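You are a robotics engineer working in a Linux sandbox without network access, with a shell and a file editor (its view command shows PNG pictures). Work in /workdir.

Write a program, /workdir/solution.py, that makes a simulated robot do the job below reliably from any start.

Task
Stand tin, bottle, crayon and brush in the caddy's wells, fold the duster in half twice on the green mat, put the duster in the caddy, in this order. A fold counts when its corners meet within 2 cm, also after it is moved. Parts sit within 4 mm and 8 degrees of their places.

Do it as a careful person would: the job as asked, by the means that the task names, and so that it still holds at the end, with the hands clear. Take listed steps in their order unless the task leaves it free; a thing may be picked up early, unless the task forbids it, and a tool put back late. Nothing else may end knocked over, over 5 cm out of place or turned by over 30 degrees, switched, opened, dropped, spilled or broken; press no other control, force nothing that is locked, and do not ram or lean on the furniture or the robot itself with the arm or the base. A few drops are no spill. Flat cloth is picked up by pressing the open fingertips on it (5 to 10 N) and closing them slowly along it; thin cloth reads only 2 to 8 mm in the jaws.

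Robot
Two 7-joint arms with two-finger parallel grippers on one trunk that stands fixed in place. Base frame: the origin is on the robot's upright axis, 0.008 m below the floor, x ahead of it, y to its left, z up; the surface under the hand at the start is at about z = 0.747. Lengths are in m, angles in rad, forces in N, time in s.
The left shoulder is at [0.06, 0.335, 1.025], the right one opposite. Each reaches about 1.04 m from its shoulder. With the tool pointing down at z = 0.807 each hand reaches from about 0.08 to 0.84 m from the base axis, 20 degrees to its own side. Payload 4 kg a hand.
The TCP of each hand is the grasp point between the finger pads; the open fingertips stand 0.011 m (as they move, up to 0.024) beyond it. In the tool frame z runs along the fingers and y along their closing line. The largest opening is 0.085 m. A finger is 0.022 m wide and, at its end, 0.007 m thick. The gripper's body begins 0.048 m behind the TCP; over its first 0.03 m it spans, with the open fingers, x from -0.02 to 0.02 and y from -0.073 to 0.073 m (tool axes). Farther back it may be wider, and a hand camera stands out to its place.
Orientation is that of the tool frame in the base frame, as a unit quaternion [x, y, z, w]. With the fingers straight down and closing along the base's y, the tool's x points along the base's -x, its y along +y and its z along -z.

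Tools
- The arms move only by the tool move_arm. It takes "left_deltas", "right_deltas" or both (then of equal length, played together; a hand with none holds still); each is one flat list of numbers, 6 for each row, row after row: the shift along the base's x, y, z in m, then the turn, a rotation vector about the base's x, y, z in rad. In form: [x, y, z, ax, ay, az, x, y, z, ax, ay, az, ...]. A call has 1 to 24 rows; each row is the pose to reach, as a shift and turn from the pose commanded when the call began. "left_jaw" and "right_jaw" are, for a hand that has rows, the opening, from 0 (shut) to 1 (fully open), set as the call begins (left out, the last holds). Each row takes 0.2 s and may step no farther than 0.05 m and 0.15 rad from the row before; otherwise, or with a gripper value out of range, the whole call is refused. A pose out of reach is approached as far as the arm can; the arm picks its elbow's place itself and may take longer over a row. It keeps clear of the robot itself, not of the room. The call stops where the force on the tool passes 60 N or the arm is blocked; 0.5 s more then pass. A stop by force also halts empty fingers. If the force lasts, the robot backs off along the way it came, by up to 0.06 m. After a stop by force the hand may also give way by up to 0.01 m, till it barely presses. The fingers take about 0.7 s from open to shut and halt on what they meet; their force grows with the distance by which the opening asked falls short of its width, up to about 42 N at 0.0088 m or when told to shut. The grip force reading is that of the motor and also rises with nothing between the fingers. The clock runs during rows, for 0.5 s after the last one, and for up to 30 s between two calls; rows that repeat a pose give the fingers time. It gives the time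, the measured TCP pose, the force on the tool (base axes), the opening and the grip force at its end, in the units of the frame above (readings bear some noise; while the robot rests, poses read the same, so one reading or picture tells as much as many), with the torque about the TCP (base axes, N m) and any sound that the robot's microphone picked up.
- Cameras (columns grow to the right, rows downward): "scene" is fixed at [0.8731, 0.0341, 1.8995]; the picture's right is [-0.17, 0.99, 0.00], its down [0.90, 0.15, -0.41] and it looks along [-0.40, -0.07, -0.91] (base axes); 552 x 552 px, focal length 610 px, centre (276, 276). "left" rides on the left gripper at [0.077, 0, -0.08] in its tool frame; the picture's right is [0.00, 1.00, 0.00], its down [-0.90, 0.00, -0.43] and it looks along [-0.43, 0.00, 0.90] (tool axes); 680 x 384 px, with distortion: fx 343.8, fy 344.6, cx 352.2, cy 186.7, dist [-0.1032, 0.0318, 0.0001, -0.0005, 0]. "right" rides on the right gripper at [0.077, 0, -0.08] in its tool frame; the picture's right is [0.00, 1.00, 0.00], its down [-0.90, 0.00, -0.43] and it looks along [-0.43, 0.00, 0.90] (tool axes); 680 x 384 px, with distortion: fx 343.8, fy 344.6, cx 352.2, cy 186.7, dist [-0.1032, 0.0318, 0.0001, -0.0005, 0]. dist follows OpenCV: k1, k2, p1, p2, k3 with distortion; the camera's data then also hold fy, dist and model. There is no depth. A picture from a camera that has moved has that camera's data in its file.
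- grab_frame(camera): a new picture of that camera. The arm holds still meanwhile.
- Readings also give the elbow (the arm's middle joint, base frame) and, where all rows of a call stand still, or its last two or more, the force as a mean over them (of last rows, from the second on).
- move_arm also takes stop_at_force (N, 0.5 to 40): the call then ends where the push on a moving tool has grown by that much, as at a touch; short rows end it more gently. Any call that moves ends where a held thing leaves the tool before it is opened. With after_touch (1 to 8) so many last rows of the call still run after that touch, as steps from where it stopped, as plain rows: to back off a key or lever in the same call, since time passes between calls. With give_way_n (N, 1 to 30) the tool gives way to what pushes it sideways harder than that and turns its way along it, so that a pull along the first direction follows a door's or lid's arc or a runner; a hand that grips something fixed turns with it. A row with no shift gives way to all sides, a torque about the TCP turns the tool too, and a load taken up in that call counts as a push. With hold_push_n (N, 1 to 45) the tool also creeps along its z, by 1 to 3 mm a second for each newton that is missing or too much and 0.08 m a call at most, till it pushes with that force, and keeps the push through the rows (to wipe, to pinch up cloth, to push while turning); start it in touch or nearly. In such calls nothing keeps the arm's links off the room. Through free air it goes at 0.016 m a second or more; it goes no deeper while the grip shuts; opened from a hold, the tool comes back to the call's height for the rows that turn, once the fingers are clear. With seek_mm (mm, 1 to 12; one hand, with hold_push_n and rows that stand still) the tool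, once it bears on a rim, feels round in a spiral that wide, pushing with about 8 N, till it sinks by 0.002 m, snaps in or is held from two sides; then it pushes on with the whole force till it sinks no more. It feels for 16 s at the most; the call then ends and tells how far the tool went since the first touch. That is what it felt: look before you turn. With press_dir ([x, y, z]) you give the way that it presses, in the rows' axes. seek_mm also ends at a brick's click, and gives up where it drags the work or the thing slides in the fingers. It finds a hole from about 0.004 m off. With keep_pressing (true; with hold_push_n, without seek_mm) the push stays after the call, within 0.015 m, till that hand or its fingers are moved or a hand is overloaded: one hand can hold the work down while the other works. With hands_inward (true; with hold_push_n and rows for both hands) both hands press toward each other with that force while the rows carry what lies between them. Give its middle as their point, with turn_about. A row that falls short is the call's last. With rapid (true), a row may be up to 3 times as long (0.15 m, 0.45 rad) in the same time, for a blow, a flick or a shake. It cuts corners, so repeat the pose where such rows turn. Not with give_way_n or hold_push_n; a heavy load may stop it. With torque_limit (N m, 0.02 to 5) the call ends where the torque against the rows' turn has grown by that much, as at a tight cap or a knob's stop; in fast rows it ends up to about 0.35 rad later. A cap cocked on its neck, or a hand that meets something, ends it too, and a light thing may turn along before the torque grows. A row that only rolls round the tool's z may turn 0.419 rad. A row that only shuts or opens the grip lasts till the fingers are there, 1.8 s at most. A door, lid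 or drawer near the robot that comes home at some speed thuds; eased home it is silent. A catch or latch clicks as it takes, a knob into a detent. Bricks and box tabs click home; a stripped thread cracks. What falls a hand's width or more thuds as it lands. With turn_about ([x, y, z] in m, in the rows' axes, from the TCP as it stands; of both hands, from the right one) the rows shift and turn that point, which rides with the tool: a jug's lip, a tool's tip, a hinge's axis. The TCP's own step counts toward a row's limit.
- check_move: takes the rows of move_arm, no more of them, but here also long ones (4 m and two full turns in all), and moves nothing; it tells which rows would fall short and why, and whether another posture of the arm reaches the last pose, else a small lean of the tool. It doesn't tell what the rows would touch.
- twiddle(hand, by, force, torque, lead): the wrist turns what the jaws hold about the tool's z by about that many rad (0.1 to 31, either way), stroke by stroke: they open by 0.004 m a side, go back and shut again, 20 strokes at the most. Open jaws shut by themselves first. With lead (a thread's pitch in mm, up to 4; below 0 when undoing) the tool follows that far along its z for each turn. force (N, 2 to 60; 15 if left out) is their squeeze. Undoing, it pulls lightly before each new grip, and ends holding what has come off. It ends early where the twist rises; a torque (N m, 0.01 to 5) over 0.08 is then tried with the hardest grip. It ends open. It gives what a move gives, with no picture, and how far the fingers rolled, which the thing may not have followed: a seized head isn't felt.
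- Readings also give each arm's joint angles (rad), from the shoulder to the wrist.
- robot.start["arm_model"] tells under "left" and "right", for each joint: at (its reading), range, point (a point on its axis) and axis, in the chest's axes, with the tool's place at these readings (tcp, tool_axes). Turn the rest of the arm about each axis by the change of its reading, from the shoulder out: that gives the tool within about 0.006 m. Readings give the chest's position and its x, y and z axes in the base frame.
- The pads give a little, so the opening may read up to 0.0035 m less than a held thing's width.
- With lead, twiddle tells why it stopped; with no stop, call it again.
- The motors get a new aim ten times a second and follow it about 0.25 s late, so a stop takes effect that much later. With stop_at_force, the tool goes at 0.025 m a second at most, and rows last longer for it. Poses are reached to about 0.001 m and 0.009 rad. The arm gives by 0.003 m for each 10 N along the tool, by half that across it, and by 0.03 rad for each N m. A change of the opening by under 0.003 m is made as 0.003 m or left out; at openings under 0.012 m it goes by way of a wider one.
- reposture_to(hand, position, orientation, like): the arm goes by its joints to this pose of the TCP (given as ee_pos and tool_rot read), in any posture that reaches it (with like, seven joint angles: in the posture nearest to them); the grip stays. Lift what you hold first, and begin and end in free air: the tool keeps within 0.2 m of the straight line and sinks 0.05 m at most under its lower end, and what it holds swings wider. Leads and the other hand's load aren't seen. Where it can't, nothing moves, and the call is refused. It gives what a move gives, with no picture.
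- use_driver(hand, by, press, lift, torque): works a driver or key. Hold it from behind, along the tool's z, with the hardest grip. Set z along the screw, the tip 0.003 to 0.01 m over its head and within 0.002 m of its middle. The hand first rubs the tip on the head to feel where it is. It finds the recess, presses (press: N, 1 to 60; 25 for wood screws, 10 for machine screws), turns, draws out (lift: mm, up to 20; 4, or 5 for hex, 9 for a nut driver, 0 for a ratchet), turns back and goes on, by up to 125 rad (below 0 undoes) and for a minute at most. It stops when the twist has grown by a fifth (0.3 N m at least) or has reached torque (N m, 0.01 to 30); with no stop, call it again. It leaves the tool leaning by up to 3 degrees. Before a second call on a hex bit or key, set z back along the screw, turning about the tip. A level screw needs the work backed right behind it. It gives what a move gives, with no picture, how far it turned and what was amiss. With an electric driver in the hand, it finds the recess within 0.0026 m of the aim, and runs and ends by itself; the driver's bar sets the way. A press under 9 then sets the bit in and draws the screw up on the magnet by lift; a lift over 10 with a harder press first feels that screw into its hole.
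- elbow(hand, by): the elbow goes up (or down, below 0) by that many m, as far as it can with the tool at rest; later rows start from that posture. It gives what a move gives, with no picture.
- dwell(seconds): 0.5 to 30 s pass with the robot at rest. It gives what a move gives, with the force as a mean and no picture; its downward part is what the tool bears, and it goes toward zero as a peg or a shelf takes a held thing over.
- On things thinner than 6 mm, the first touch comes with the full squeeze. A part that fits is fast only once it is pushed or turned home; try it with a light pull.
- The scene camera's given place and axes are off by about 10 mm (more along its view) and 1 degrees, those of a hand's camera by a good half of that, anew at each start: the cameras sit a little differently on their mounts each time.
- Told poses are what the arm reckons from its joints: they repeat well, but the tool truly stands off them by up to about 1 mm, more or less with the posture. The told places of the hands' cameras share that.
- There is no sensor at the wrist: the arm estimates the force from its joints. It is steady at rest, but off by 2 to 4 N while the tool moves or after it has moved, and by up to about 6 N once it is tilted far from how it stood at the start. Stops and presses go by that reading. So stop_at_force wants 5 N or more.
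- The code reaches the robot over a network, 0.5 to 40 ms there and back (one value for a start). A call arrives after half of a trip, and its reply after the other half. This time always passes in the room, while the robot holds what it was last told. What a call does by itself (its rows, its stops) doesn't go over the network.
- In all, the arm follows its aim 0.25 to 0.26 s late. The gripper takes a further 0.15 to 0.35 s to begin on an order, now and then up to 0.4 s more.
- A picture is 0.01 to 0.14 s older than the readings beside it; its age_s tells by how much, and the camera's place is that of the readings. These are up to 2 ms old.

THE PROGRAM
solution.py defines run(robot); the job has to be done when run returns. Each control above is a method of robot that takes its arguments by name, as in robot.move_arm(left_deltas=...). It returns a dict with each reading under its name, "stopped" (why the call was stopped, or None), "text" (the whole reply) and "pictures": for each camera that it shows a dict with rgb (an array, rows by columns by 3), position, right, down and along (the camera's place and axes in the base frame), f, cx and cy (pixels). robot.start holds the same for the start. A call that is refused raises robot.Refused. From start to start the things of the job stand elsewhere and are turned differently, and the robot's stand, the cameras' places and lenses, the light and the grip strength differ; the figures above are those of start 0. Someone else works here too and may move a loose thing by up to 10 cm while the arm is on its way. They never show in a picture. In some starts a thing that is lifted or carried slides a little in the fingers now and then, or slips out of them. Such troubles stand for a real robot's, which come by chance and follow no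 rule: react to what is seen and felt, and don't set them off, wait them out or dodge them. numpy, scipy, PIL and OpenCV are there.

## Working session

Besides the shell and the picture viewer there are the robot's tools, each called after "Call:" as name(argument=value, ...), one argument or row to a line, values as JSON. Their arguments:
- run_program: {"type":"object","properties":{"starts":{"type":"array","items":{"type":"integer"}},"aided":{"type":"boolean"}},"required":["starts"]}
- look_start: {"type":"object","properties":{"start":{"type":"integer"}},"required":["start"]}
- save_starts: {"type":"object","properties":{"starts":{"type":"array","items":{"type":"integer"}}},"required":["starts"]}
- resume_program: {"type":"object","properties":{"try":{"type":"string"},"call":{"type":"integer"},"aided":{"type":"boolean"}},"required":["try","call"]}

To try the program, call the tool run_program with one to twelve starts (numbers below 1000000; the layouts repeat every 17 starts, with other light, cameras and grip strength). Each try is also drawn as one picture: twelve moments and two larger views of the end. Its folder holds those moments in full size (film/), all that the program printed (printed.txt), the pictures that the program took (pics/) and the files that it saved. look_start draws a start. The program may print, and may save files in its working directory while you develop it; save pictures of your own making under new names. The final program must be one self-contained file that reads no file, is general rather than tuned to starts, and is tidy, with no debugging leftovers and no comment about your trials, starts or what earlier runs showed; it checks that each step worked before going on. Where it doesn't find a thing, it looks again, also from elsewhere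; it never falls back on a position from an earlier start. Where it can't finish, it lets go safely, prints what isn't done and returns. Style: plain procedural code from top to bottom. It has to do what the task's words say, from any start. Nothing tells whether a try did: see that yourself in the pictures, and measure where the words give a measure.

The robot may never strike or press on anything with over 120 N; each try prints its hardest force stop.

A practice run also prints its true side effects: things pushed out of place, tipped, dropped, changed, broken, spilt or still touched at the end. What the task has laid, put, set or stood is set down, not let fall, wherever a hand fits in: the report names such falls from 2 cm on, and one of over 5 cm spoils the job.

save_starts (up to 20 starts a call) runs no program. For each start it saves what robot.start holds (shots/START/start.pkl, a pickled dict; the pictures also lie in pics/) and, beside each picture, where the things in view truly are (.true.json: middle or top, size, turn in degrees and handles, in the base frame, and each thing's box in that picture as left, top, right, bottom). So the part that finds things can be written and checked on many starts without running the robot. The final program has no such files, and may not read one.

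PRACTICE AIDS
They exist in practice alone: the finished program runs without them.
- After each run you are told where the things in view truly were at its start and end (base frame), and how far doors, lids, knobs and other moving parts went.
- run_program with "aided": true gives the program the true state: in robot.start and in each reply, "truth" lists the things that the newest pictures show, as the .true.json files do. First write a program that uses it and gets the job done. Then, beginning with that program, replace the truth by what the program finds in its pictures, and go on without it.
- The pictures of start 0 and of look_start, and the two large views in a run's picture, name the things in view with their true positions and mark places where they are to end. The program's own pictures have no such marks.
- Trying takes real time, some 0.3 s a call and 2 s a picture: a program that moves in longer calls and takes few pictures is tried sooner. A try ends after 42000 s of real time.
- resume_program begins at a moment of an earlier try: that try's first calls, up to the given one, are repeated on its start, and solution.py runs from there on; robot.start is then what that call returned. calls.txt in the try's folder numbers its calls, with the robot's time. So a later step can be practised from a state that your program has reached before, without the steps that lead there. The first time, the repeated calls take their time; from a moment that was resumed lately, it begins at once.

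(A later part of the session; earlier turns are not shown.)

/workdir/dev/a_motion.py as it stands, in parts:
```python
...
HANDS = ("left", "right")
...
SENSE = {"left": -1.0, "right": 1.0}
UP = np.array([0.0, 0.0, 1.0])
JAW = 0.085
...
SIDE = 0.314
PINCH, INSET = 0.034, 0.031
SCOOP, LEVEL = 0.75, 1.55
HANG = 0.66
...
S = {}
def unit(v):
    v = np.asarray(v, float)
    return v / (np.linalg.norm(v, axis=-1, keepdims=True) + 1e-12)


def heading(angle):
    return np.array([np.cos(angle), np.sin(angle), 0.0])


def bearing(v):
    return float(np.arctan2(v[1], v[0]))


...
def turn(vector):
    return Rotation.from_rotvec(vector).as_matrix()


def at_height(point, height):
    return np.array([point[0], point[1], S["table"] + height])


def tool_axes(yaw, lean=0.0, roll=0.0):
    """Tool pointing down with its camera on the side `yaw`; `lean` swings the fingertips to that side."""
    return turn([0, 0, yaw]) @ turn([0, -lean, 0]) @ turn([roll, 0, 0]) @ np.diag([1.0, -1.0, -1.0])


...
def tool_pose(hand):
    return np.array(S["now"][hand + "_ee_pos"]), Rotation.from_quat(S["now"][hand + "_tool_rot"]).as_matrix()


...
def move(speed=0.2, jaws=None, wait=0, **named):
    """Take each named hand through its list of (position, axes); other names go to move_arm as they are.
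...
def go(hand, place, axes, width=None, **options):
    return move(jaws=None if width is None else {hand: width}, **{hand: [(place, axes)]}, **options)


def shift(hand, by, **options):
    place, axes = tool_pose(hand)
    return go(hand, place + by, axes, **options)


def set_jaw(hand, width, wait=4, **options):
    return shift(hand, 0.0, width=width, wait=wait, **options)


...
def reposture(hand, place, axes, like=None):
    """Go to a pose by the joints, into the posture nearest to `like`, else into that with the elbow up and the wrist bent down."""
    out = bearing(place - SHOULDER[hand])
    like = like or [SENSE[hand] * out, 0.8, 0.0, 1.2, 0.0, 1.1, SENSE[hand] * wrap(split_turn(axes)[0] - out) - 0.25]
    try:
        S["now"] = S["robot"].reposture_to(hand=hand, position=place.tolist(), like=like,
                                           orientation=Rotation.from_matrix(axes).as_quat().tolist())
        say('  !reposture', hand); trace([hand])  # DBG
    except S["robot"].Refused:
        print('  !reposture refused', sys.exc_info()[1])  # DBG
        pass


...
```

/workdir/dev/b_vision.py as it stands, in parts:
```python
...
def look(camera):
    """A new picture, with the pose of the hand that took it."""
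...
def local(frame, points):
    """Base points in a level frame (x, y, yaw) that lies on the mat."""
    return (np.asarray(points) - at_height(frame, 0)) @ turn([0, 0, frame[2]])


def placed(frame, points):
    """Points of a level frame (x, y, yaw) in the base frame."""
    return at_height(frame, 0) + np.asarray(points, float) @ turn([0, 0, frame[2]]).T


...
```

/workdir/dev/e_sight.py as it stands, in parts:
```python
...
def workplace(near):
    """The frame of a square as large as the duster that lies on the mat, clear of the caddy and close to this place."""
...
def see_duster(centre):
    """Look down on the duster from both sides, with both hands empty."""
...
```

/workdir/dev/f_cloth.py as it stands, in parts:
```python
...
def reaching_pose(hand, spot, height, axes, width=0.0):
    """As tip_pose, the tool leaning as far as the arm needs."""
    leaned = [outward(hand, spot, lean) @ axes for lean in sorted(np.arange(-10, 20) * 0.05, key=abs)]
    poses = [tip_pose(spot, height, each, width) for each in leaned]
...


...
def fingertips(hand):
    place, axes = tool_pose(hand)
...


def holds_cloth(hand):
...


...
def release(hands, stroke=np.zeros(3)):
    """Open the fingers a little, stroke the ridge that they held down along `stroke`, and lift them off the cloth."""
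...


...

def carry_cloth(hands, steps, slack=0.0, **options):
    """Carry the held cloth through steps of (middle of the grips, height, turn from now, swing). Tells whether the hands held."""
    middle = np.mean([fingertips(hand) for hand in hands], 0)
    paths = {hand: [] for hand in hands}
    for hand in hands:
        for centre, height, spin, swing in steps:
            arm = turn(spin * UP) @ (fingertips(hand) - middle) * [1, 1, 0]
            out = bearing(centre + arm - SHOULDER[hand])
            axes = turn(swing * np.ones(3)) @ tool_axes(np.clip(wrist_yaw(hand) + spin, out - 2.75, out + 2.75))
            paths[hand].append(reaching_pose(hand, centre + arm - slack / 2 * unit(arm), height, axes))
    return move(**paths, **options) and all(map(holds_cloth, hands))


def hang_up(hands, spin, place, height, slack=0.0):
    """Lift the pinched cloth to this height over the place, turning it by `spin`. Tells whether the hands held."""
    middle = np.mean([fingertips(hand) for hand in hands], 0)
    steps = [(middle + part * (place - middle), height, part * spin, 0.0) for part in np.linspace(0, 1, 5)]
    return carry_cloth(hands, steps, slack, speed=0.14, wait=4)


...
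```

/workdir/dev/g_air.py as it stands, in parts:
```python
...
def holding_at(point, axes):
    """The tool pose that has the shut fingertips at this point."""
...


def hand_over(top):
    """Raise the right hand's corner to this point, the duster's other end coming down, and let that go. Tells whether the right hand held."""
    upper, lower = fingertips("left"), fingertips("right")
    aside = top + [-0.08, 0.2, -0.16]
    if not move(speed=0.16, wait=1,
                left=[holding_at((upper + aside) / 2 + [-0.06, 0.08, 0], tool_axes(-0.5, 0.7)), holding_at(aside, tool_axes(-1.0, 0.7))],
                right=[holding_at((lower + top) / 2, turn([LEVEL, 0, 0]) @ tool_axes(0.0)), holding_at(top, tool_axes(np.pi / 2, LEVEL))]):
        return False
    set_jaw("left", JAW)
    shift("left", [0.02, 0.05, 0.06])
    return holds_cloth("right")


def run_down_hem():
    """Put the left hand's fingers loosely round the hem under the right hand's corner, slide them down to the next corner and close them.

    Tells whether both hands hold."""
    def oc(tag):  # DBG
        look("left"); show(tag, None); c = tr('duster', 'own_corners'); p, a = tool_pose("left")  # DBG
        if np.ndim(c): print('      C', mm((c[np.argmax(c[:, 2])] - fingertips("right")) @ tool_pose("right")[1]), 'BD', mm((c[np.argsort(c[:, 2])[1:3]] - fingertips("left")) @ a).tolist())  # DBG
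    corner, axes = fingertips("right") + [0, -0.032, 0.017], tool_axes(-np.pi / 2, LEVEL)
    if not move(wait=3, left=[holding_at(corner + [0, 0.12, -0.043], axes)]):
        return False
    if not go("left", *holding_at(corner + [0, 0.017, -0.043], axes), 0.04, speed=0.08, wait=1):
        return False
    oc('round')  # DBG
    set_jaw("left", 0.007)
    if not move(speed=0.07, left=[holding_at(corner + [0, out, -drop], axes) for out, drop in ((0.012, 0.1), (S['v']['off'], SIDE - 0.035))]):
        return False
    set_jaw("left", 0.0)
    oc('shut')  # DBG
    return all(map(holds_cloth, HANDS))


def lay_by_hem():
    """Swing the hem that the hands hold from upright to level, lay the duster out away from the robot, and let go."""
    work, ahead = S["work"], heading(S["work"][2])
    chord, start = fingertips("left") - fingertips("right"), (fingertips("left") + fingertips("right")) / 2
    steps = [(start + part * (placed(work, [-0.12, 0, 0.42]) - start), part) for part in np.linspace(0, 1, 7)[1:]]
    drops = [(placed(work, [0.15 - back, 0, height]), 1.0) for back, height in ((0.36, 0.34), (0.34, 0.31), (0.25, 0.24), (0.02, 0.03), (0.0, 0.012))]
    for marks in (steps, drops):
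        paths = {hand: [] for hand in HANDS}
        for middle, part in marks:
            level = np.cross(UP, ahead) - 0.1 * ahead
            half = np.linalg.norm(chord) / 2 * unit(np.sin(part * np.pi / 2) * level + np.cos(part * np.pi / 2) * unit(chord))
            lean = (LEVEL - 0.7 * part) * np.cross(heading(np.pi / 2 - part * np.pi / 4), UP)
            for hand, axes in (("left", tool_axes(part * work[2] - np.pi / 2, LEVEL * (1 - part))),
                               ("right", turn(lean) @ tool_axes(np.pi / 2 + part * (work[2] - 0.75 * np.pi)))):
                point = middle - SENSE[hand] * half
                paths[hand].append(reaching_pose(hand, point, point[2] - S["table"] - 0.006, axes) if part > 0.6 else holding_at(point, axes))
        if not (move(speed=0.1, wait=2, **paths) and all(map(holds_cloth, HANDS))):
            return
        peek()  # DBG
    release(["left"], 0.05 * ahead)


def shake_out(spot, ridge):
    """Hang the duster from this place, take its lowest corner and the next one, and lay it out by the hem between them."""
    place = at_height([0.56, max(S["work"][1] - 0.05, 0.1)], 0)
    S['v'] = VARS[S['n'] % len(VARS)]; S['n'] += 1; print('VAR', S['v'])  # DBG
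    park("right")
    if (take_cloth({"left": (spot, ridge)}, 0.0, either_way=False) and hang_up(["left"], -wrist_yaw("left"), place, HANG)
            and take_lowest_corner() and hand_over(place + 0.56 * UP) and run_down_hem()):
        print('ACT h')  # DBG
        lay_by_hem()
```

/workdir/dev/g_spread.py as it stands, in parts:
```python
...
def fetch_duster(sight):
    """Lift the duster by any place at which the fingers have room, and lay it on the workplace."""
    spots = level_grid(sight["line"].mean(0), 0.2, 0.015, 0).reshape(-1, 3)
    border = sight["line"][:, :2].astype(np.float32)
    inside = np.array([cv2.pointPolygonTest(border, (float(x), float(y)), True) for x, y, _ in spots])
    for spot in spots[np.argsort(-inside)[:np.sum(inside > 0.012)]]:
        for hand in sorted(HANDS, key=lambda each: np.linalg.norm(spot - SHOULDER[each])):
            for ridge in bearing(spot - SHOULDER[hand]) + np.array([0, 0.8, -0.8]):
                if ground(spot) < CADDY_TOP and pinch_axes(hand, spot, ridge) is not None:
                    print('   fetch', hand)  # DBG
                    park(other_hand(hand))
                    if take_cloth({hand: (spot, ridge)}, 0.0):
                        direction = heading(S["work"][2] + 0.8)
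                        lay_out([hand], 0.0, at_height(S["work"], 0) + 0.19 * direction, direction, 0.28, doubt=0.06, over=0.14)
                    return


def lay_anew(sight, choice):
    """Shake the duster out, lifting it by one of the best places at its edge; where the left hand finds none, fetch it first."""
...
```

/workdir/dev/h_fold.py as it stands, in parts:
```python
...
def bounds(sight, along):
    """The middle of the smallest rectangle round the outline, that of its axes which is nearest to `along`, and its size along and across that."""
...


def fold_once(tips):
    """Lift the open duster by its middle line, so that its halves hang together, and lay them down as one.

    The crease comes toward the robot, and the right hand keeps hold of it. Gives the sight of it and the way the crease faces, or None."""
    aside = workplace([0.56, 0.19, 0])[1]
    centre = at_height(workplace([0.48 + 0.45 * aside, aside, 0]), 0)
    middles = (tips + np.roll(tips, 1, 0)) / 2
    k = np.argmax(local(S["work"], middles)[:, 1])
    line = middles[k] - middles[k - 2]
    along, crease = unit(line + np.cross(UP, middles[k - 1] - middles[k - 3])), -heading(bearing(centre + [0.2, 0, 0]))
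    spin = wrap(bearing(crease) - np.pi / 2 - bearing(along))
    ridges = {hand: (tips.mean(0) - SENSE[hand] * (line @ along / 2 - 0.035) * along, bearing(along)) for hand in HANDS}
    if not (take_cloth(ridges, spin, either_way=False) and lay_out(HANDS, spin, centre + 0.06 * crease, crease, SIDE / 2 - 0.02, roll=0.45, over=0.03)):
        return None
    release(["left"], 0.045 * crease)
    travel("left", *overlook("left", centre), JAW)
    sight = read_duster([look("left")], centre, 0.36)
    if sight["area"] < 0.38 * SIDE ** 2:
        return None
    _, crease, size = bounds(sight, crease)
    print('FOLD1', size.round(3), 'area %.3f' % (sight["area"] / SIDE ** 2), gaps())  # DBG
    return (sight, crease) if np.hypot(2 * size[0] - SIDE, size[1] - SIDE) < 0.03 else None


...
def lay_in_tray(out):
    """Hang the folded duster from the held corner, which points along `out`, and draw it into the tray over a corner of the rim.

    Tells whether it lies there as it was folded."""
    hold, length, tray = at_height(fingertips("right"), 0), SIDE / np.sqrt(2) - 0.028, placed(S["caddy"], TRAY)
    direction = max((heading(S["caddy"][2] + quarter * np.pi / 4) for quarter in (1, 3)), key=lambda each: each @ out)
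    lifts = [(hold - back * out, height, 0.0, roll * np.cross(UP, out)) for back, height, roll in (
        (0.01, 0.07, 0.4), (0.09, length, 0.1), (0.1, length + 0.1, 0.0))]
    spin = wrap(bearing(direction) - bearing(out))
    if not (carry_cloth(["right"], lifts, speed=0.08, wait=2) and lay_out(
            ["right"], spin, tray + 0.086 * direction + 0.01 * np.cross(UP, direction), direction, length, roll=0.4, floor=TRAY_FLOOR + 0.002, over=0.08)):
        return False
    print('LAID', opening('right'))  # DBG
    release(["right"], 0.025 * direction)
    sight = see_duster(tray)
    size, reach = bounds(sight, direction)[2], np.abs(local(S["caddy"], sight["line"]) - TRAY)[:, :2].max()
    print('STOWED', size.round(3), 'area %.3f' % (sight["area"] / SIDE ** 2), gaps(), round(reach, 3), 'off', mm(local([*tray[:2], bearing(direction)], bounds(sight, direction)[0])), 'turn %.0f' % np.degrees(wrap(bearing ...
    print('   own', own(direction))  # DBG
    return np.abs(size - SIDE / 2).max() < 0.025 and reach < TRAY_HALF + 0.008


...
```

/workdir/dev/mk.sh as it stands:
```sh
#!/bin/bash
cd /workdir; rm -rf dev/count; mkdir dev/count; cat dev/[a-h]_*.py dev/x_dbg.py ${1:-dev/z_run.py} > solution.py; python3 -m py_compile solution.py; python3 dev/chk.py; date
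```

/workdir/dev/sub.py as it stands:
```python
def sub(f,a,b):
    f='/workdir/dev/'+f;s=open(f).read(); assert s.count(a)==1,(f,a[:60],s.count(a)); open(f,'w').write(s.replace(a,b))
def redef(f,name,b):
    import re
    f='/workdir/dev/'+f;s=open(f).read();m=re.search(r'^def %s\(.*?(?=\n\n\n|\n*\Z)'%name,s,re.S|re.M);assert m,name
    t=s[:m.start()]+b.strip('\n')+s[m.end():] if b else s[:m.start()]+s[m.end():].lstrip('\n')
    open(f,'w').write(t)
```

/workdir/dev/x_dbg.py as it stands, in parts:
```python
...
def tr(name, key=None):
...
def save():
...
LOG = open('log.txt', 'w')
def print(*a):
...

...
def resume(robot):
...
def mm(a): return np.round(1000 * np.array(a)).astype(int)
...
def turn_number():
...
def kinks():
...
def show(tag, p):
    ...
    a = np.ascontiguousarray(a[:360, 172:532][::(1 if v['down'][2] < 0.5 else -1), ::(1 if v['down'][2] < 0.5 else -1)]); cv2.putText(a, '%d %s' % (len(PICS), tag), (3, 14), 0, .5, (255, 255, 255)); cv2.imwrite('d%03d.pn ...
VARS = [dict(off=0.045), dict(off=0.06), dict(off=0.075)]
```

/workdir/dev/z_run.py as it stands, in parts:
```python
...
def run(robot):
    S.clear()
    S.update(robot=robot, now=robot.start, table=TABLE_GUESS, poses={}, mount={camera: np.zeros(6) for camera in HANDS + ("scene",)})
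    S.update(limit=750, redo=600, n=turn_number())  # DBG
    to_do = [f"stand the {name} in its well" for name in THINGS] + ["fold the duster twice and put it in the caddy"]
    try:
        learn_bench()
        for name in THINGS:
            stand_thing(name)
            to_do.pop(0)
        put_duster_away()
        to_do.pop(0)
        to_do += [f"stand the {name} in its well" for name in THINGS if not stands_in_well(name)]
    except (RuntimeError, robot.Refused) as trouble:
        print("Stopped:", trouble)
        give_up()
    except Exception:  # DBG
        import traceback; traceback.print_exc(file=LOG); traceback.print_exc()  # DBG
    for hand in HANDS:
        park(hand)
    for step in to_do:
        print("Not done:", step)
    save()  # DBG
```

View /workdir/dev/t.png

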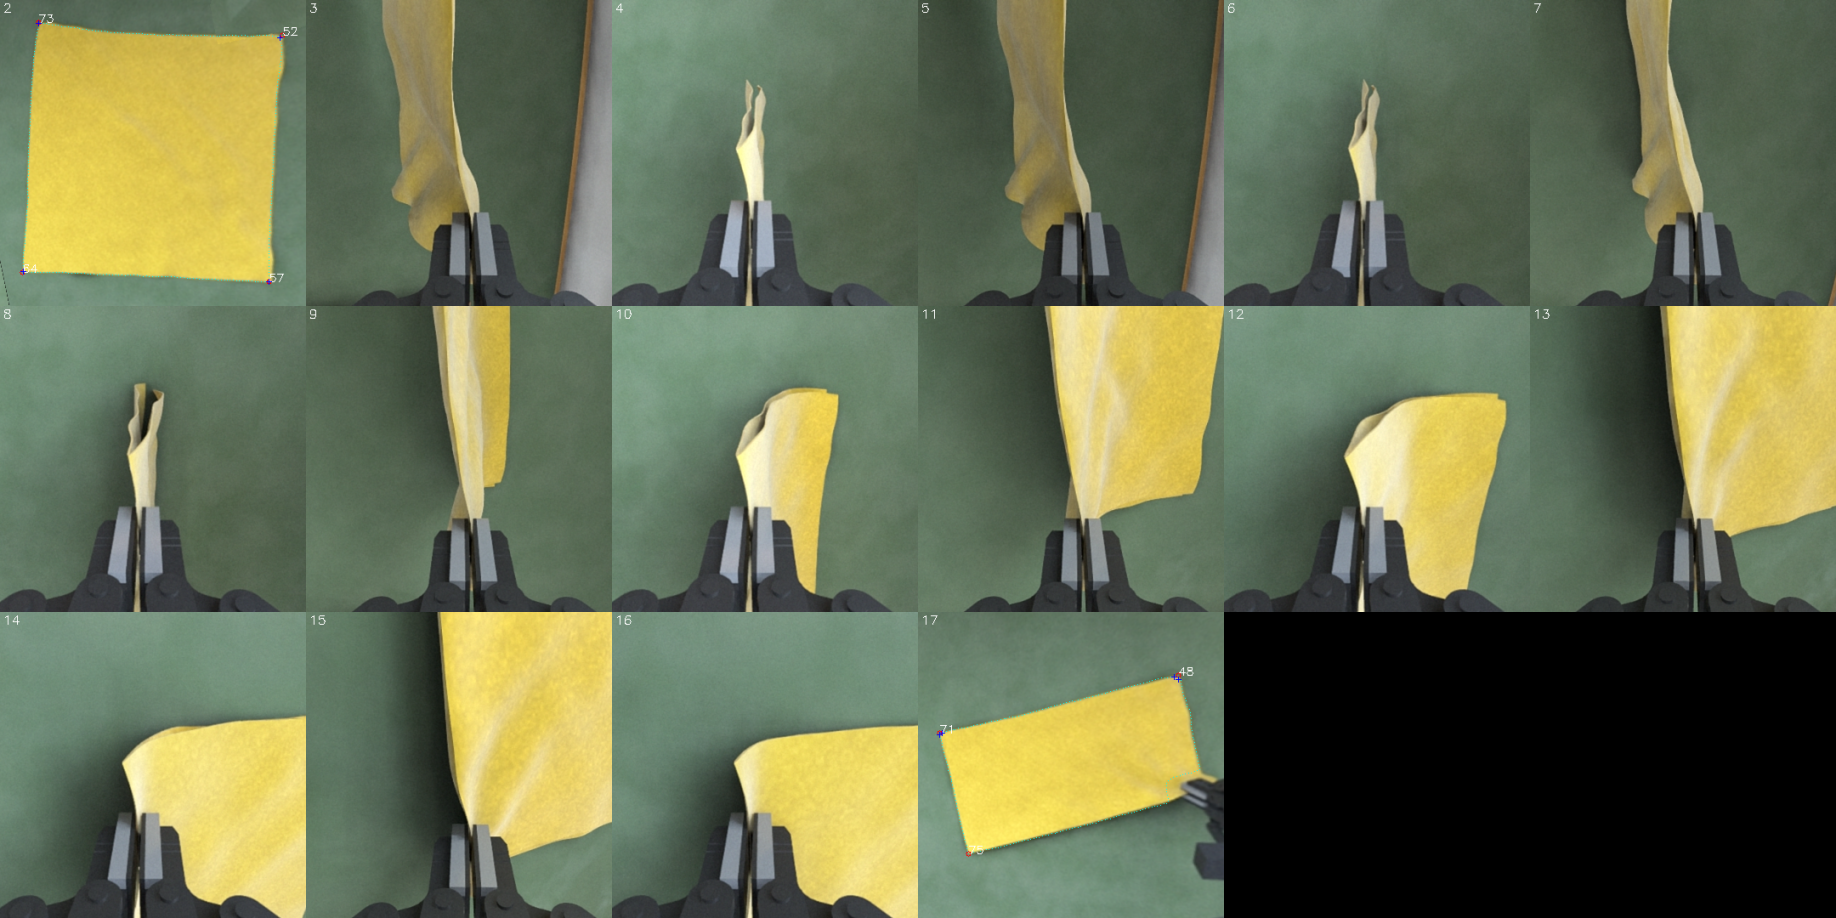

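```bash
cd /workdir && cat dev/y14.py; cat > /tmp/p.py <<'E'
import sys; sys.path.insert(0,'/workdir/dev')
from sub import *
redef('g_air.py','hand_over','''
def hand_over(top):
    """Raise the right hand's corner to this point, the duster's other end coming down, and let that go. Tells whether the right hand held."""
    upper, lower = fingertips("left"), fingertips("right")
    aside = top + [-0.05, 0.2, -0.16]
    if not move(speed=0.16, wait=1,
                left=[holding_at((upper + aside) / 2 + [-0.06, 0.08, 0], tool_axes(-0.5, 0.7)), holding_at(aside, tool_axes(-1.0, 0.7))],
                right=[holding_at((lower + top) / 2, turn([LEVEL, 0, 0]) @ tool_axes(0.0)), holding_at(top, tool_axes(np.pi / 2, LEVEL - S['v']['pitch']))]):
        return False
    set_jaw("left", JAW)
    shift("left", [0.02, 0.05, 0.06])
    return holds_cloth("right")
''')
redef('g_air.py','run_down_hem','''
def run_down_hem():
    """Put the left hand's fingers loosely round the hem under the right hand's corner, slide them down to the next corner and close them.

    Tells whether both hands hold."""
    def oc(tag):  # DBG
        look("left"); show(tag, None); c = tr('duster', 'own_corners'); p, a = tool_pose("left")  # DBG
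        if np.ndim(c): print('      C', mm((c[np.argmax(c[:, 2])] - fingertips("right")) @ tool_pose("right")[1]), 'BD', mm((c[np.argsort(c[:, 2])[1:3]] - fingertips("left")) @ a).tolist(), S['v'])  # DBG
    corner, hem = fingertips("right") + np.array([[0.015, 0, -0.033], [-0.011, 0, -0.005]]) @ tool_pose("right")[1].T
    entry, axes = hem + [0, -S['v']['depth'], -0.018], tool_axes(-np.pi / 2, LEVEL)
    if not go("left", *holding_at(entry + [0, 0.11, 0], axes), S['v']['gape'], wait=3):
        return False
    if not go("left", *holding_at(entry, axes), speed=0.08, wait=1):
        return False
    oc('round')  # DBG
    set_jaw("left", 0.007)
    if not move(speed=0.07, left=[holding_at(point, axes) for point in (entry - 0.05 * UP, corner + [0, S['v']['off'], 0.035 - SIDE])]):
        return False
    set_jaw("left", 0.0)
    oc('shut')  # DBG
    return all(map(holds_cloth, HANDS))
''')
redef('g_air.py','lay_by_hem','''
def lay_by_hem():
    """Swing the hem that the hands hold from upright to level, lay the duster out away from the robot, and let go.

    The left hand holds some way inside the hem, so it keeps lower in the air and farther back on the mat."""
    work, ahead = S["work"], heading(S["work"][2])
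    chord, start = fingertips("left") - fingertips("right"), (fingertips("left") + fingertips("right")) / 2
    steps = [(start + part * (placed(work, [-0.12, 0, 0.42]) - start), part, UP) for part in np.linspace(0, 1, 7)[1:]]
    drops = [(placed(work, [0.135 - back, 0, height]), 1.0, outside) for back, height, outside in (
        (0.35, 0.33, UP), (0.33, 0.29, UP), (0.24, 0.22, UP), (0.02, 0.03, ahead), (0.0, 0.012, ahead))]
    for marks in (steps, drops):
        paths = {hand: [] for hand in HANDS}
        for middle, part, outside in marks:
            level = np.cross(UP, ahead) - 0.17 * outside
            half = np.linalg.norm(chord) / 2 * unit(np.sin(part * np.pi / 2) * level + np.cos(part * np.pi / 2) * unit(chord))
            lean = (LEVEL - 0.7 * part - S['v']['pitch'] * (1 - part)) * np.cross(heading(np.pi / 2 - part * np.pi / 4), UP)
            for hand, axes in (("left", tool_axes(part * work[2] - np.pi / 2, LEVEL * (1 - part))),
                               ("right", turn(lean) @ tool_axes(np.pi / 2 + part * (work[2] - 0.75 * np.pi)))):
                point = middle - SENSE[hand] * half
                paths[hand].append(reaching_pose(hand, point, point[2] - S["table"] - 0.006, axes) if part > 0.6 else holding_at(point, axes))
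        if not (move(speed=0.1, wait=2, **paths) and all(map(holds_cloth, HANDS))):
            return
    release(["left"], 0.05 * ahead)
''')
sub('g_air.py','hand_over(place + 0.56 * UP) and run_down_hem()','hand_over(place + [-0.08, 0, 0.51]) and run_down_hem()')
sub('x_dbg.py','VARS = [dict(off=0.045), dict(off=0.06), dict(off=0.075)]','VARS = [dict(pitch=0.75, depth=0.02, gape=0.03, off=0.05), dict(pitch=0.4, depth=0.015, gape=0.04, off=0.05), dict(pitch=0.75, depth=0.01, gape=0.04, off=0.05)]')
redef('f_cloth.py','lay_out','''
def lay_out(hands, spin, end, direction, length, comb=0.0, roll=0.0, floor=0.0, over=0.0):
    """Lift the pinched cloth `over` higher than it needs to hang free, turn it by `spin`, and draw it down along `direction`.

    It hangs by `length`; its lower edge first trails for `comb`, which closes the layers. The middle of the grips comes down
    at `end`, with the fingertips pointing back by `roll`. Tells whether they held."""
    drops = [(end - back * direction, floor + height, 0.0, rolled * roll * np.cross(UP, direction)) for back, height, rolled in (
        (length + comb + 0.07, length + 0.025, 0), (length + comb + 0.05, length + 0.003, 0), (length + comb + 0.03, length - 0.005, 0),
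        (length + 0.025, length - 0.009, 0), (length, length - 0.02, 0), (length / 2, length / 2, 0.5), (0.015, 0.025, 0.9), (0, 0.01, 1))]
    return hang_up(hands, spin, drops[0][0], drops[0][1] + over) and carry_cloth(hands, drops, speed=0.08, wait=1)
''')
sub('f_cloth.py','def hang_up(hands, spin, place, height, slack=0.0):','def hang_up(hands, spin, place, height):')
sub('f_cloth.py','carry_cloth(hands, steps, slack, speed','carry_cloth(hands, steps, speed')
sub('f_cloth.py','def carry_cloth(hands, steps, slack=0.0, **options):','def carry_cloth(hands, steps, **options):')
sub('f_cloth.py','centre + arm - slack / 2 * unit(arm), height','centre + arm, height')
sub('g_spread.py','direction, 0.28, doubt=0.06, over=0.14)','direction, 0.24, over=0.18)')
sub('h_fold.py','SIDE / 2 - 0.02, roll=0.45, over=0.03)','SIDE / 2 - 0.02, comb=0.04, roll=0.45, over=0.01)')
E
python3 /tmp/p.py; cat > dev/y14.py <<'E'


def run(robot):
    resume(robot); S['n'] = 0
    S["work"] = workplace([0.53, 0.12, 0])
    real = run_down_hem
    def several():
        top = fingertips('right')
        for k in range(3):
            ok = real()
            if k == 2 or not holds_cloth('right'): return ok
            set_jaw('left', 0.04); shift('left', [0, 0.1, 0])
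            S['v'] = VARS[(S['n'] + k) % 3]
            go('right', *holding_at(top, tool_axes(np.pi / 2, LEVEL - S['v']['pitch'])))
    globals()['run_down_hem'] = several
    try:
        centre = S['heap'].mean(0)
        for n in range(7):
            sight = see_duster(centre); centre = at_height(S['work'], 0)
            m, a, size = bounds(sight, heading(S['work'][2]))
            print('ROUND', n, S['now']['time'], 'area %.2f' % (sight['area'] / SIDE ** 2), mm(local(S['work'], m)), round(np.degrees(bearing(a) - S['work'][2])), kinks())
            if n < 6: lay_anew(sight, n % 3)
    except Exception:
        import traceback; traceback.print_exc(file=LOG)
    save()
E
dev/mk.sh dev/y14.py
```

```text
def cycles(until):
    S["work"] = workplace([0.53, 0.12, 0]); print('CLOTH', S["work"].round(3))
    centre = np.vstack([S["heap"], at_height(S["work"], 0)]).mean(0)
    for k in range(30):
        sight = see_duster(centre)
        print('ROUND', k, S["now"]["time"], 'area %.2f' % (sight["area"] / SIDE ** 2), kinks())
        if S["now"]["time"] > until: break
        S['v'] = VARS[(k + S['n']) % len(VARS)]; print('VAR', S['v'])
        spot, inward = next((s, i) for s, i in hem_ridges(sight) if abs(wrap(i - bearing(s - SHOULDER["left"]) + 0.25)) < 2.75 and not ground(s) and pinch_axes("left", s, i, either_way=False) is not None)
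        shake_out(spot, inward)
        put_down()
        centre = at_height(S["work"], 0)

VARS = [dict(), dict(off=-0.005)]

def run(robot):
    resume(robot)
    try:
        S['n'] = 0
        cycles(S['now']['time'] + 200)
    except Exception as e:
        import traceback; traceback.print_exc(file=LOG)
    finally:
        save()
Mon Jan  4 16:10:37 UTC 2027
```

Call:
resume_program(
  try="105_start131",
  call=107,
  aided=true,
)

```text
start 131: the program ran to its end; ended at 1119 s after 457 calls; force stops 0; side effects: none; picture: runs/112_start131/film.png
truly, at the start (base frame, m): caddy middle [0.495, -0.105, 0.744], turned -176.0 degrees; wax tin middle [0.352, 0.119, 0.745], turned 85.0 degrees; oil bottle middle [0.624, 0.196, 0.771], turned 50.0 degrees; filler crayon middle [0.407, 0.155, 0.764], turned 40.0 degrees; buffing brush middle [0.576, 0.114, 0.747], turned -164.0 degrees; duster middle [0.473, 0.398, 0.753], its own corners [[0.573, 0.458, 0.732], [0.492, 0.406, 0.732], [0.38, 0.27, 0.732], [0.473, 0.454, 0.732]], 27% lying open; green mat top [0.607, 0.163, 0.731], turned 98.0 degrees; caddy top [0.493, -0.072, 0.736], turned 4.0 degrees; scrap tray middle [0.323, 0.616, 0.742], turned -82.0 degrees; shelf unit middle [0.466, 0.773, 0.779], turned -82.0 degrees; cherry insert middle [0.378, 0.768, 0.768], turned -82.0 degrees
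truly, at the end (base frame, m): caddy middle [0.495, -0.105, 0.744], turned -176.0 degrees; wax tin middle [0.584, -0.212, 0.758], turned 32.0 degrees; oil bottle middle [0.523, -0.217, 0.783], turned -5.0 degrees; filler crayon middle [0.47, -0.221, 0.776], turned -4.0 degrees; buffing brush middle [0.415, -0.226, 0.759], turned 95.0 degrees; duster middle [0.58, 0.332, 0.735], its own corners [[0.688, 0.134, 0.742], [0.429, 0.266, 0.732], [0.493, 0.445, 0.739], [0.534, 0.358, 0.732]], 54% lying open; green mat top [0.607, 0.163, 0.731], turned 98.0 degrees; caddy top [0.493, -0.072, 0.736], turned 4.0 degrees; scrap tray middle [0.323, 0.616, 0.742], turned -82.0 degrees
```

```bash
cd /workdir && R=$(ls runs | tail -1); grep -E -A1 "ROUND|ACT|shut|!st|!sh|Error" runs/$R/log.txt | grep -E "ROUND|ACT| C |!st|!sh|Error" | cut -c1-220; cat > dev/tag.py <<'E'
import sys,re,cv2,numpy as np,glob
pat,sc,nc=sys.argv[1],float(sys.argv[2]),int(sys.argv[3]); ims=[]
for R in sys.argv[4:]:
  for R in sorted(glob.glob('/workdir/runs/'+R+'*')):
    ims+=[cv2.imread('%s/d%03d.png'%(R,int(l.split()[0]))) for l in open(R+'/log.txt') if re.search(pat,l)]
ims=[i for i in ims if i is not None]
ims+=[np.zeros_like(ims[0])]*(-len(ims)%nc)
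o=np.vstack([np.hstack(ims[i:i+nc]) for i in range(0,len(ims),nc)]);cv2.imwrite('/workdir/dev/t.png',cv2.resize(o,None,fx=sc,fy=sc,interpolation=cv2.INTER_AREA))
E
python3 dev/tag.py " round| shut|ROUND [1-9]" 0.65 7 $R
```

```text
  2 ROUND 0 187.5 area 0.24 [-44 143   1] 27 211/0 159/0 1/0 355/0
  9 ACT c
 11       C [10  1 -9] BD [[-26, 63, 71], [3, 0, -5]] {'pitch': 0.75, 'depth': 0.02, 'gape': 0.03, 'off': 0.05}
 13       C [10  0 -7] BD [[-27, 69, 49], [-8, -9, -6]] {'pitch': 0.4, 'depth': 0.015, 'gape': 0.04, 'off': 0.05}
 15       C [11  0 -8] BD [[-28, 5, -6], [1, -1, 4]] {'pitch': 0.75, 'depth': 0.01, 'gape': 0.04, 'off': 0.05}
 15 ACT h
 17 ROUND 1 341.6 area 0.96 [-12  -8   1] 7 0/0 15/9 2/0 56/0
 24 ACT o
 31 ACT c
 33       C [ 18   0 -31] BD [[-20, 0, -19], [-8, -33, 28]] {'pitch': 0.4, 'depth': 0.015, 'gape': 0.04, 'off': 0.05}
 35       C [ 19   1 -31] BD [[-16, -1, -2], [4, -58, 79]] {'pitch': 0.75, 'depth': 0.01, 'gape': 0.04, 'off': 0.05}
 36   !stop 477.9 left [0.4811, 0.2121, 1.2188] F [1.7, -3.1, -1.9] w 0.0077 gf 0.0 q [-0.8, 0.6, -0.6, 1.6, -1.1, 1.6, 2.1] ['stopped in row 5 (left hand): the held thing left the tool; the commanded pose is now the mea
 37       C [ 18   0 -31] BD [[-21, 0, -22], [-4, -45, 47]] {'pitch': 0.75, 'depth': 0.02, 'gape': 0.03, 'off': 0.05}
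 37 ACT h
 39 ROUND 2 512.9 area 0.94 [-5 -7  1] 3 1/4 25/0 2/0 3/6
 39   !stop 536.0 left [0.3849, 0.1856, 0.7704] F [1.6, -1.9, -2.4] w 0.0 gf 27.3 q [0.1, 0.7, -0.4, 2.1, 0.6, 0.5, 1.9] ['stopped in row 3 (left hand): the held thing left the tool; the commanded pose is now the measure
 46 ACT c
 47   !stop 608.5 left [0.4809, 0.2588, 1.0601] F [1.7, -4.6, -1.9] w 0.0017 gf 7.9 q [-0.9, 0.9, -0.5, 1.7, -0.9, 1.5, 2.4] ['stopped in row 13 (left hand): the held thing left the tool; the commanded pose is now the me
 49       C [  5   0 -23] BD [[-37, -55, 53], [-28, 6, -69]] {'pitch': 0.75, 'depth': 0.02, 'gape': 0.03, 'off': 0.05}
 51       C [  5   1 -23] BD [[-46, -39, 63], [-20, 5, -74]] {'pitch': 0.4, 'depth': 0.015, 'gape': 0.04, 'off': 0.05}
 51 ACT h
 53 ROUND 3 677.9 area 0.96 [39 26  1] -11 4/2 1/0 3/1 9/2
 60 ACT c
 61   !stop 750.2 left [0.4802, 0.2719, 1.0171] F [1.8, -4.3, -3.2] w 0.0065 gf 0.0 q [-0.8, 0.9, -0.4, 1.7, -0.9, 1.6, 2.5] ['stopped in row 17 (left hand): the held thing left the tool; the commanded pose is now the me
 63       C [ 11   0 -39] BD [[-28, 41, 60], [-3, 4, -72]] {'pitch': 0.4, 'depth': 0.015, 'gape': 0.04, 'off': 0.05}
 65       C [ 11   1 -40] BD [[-14, 37, 79], [-14, 0, -41]] {'pitch': 0.75, 'depth': 0.01, 'gape': 0.04, 'off': 0.05}
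 65 ACT h
 67 ROUND 4 816.9 area 0.97 [10 -4  1] -1 5/4 7/0 2/0 0/4
 74 ACT c
 76       C [ 15   1 -26] BD [[-29, 3, -27], [-19, -63, 43]] {'pitch': 0.4, 'depth': 0.015, 'gape': 0.04, 'off': 0.05}
 77   !stop 911.1 left [0.4798, 0.2225, 1.2195] F [2.0, -2.4, -4.2] w 0.0077 gf 0.0 q [-0.9, 0.6, -0.7, 1.6, -1.1, 1.6, 2.1] ['stopped in row 5 (left hand): the held thing left the tool; the commanded pose is now the mea
 78       C [ 15   1 -26] BD [[-31, 49, 69], [-12, -47, 43]] {'pitch': 0.75, 'depth': 0.01, 'gape': 0.04, 'off': 0.05}
 80       C [ 15   1 -26] BD [[-33, 46, 64], [-12, -50, 46]] {'pitch': 0.75, 'depth': 0.02, 'gape': 0.03, 'off': 0.05}
 82 ROUND 5 956.3 area 0.27 [-20 -48   1] -6 20/11 180/2 196/0 187/36
 89 ACT c
 91       C [  9   2 -42] BD [[-6, 16, 110], [6, 2, -67]] {'pitch': 0.75, 'depth': 0.01, 'gape': 0.04, 'off': 0.05}
 93       C [  9   2 -42] BD [[-6, -10, 120], [3, 2, -69]] {'pitch': 0.75, 'depth': 0.02, 'gape': 0.03, 'off': 0.05}
 95       C [  9   1 -42] BD [[-10, -7, 111], [-9, 58, 57]] {'pitch': 0.4, 'depth': 0.015, 'gape': 0.04, 'off': 0.05}
 95 ACT h
 97 ROUND 6 1119.2 area 0.53 [104  42   1] -34 0/10 145/0 120/7 176/0
```

View /workdir/dev/t.png

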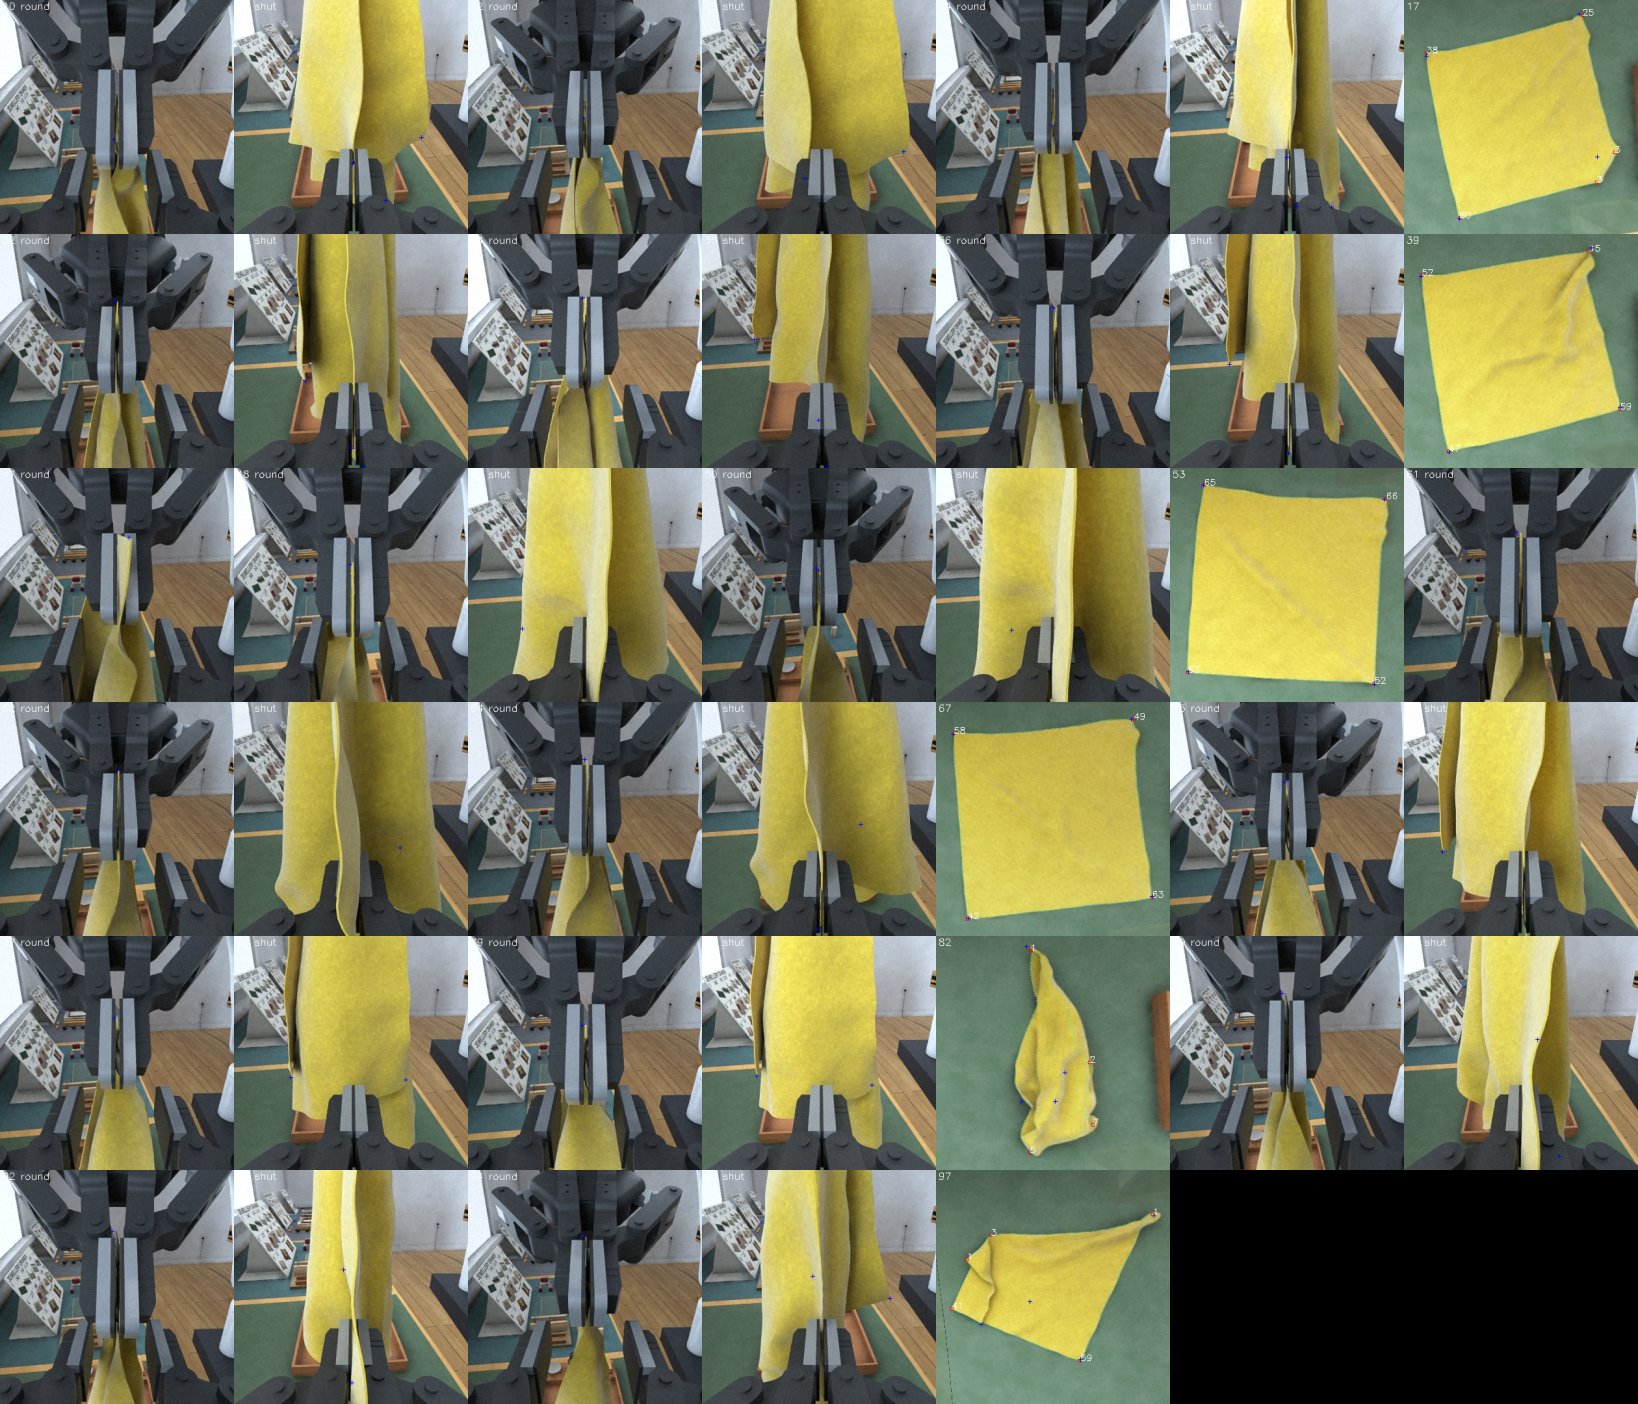

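```bash
cd /workdir && cat > /tmp/p.py <<'E'
import sys; sys.path.insert(0,'/workdir/dev')
from sub import *
sub('g_air.py',"tool_axes(np.pi / 2, LEVEL - S['v']['pitch']))]","tool_axes(np.pi / 2, STOOP))]")
sub('g_air.py',"(LEVEL - 0.7 * part - S['v']['pitch'] * (1 - part)) * np","STOOP * np")
sub('g_air.py',"[0, -S['v']['depth'], -0.018]","[0, -0.019, -0.018]")
sub('g_air.py',"S['v']['gape']","0.04")
sub('g_air.py',".tolist(), S['v'])",".tolist())")
sub('g_air.py','''    if not move(speed=0.07, left=[holding_at(point, axes) for point in (entry - 0.05 * UP, corner + [0, S['v']['off'], 0.035 - SIDE])]):
        return False
''','''    for point in (entry - 0.05 * UP, corner + [0, 0.045, 0.035 - SIDE]):
        if not any(go("left", *holding_at(point, axes), 0.007, speed=0.07) for _ in range(3)):
            return False
''')
sub('g_air.py','''    S['v'] = VARS[S['n'] % len(VARS)]; S['n'] += 1; print('VAR', S['v'])  # DBG
''','')
sub('g_air.py','''and let that go. Tells whether the right hand held."""''','''and let that go.

    The right hand ends pointing so far down that one hem hangs straight from its fingertips. Tells whether it held."""''')
sub('a_motion.py','SCOOP, LEVEL = 0.75, 1.55','SCOOP, STOOP, LEVEL = 0.75, 0.9, 1.55')
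sub('h_fold.py','tray + 0.086 * direction + 0.01 * np','tray + 0.072 * direction + 0.006 * np')
sub('z_run.py','S.update(limit=750, redo=600, n=turn_number())','S.update(limit=800, redo=650, n=turn_number())')
E
python3 /tmp/p.py; dev/mk.sh
```

```text
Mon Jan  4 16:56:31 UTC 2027
```

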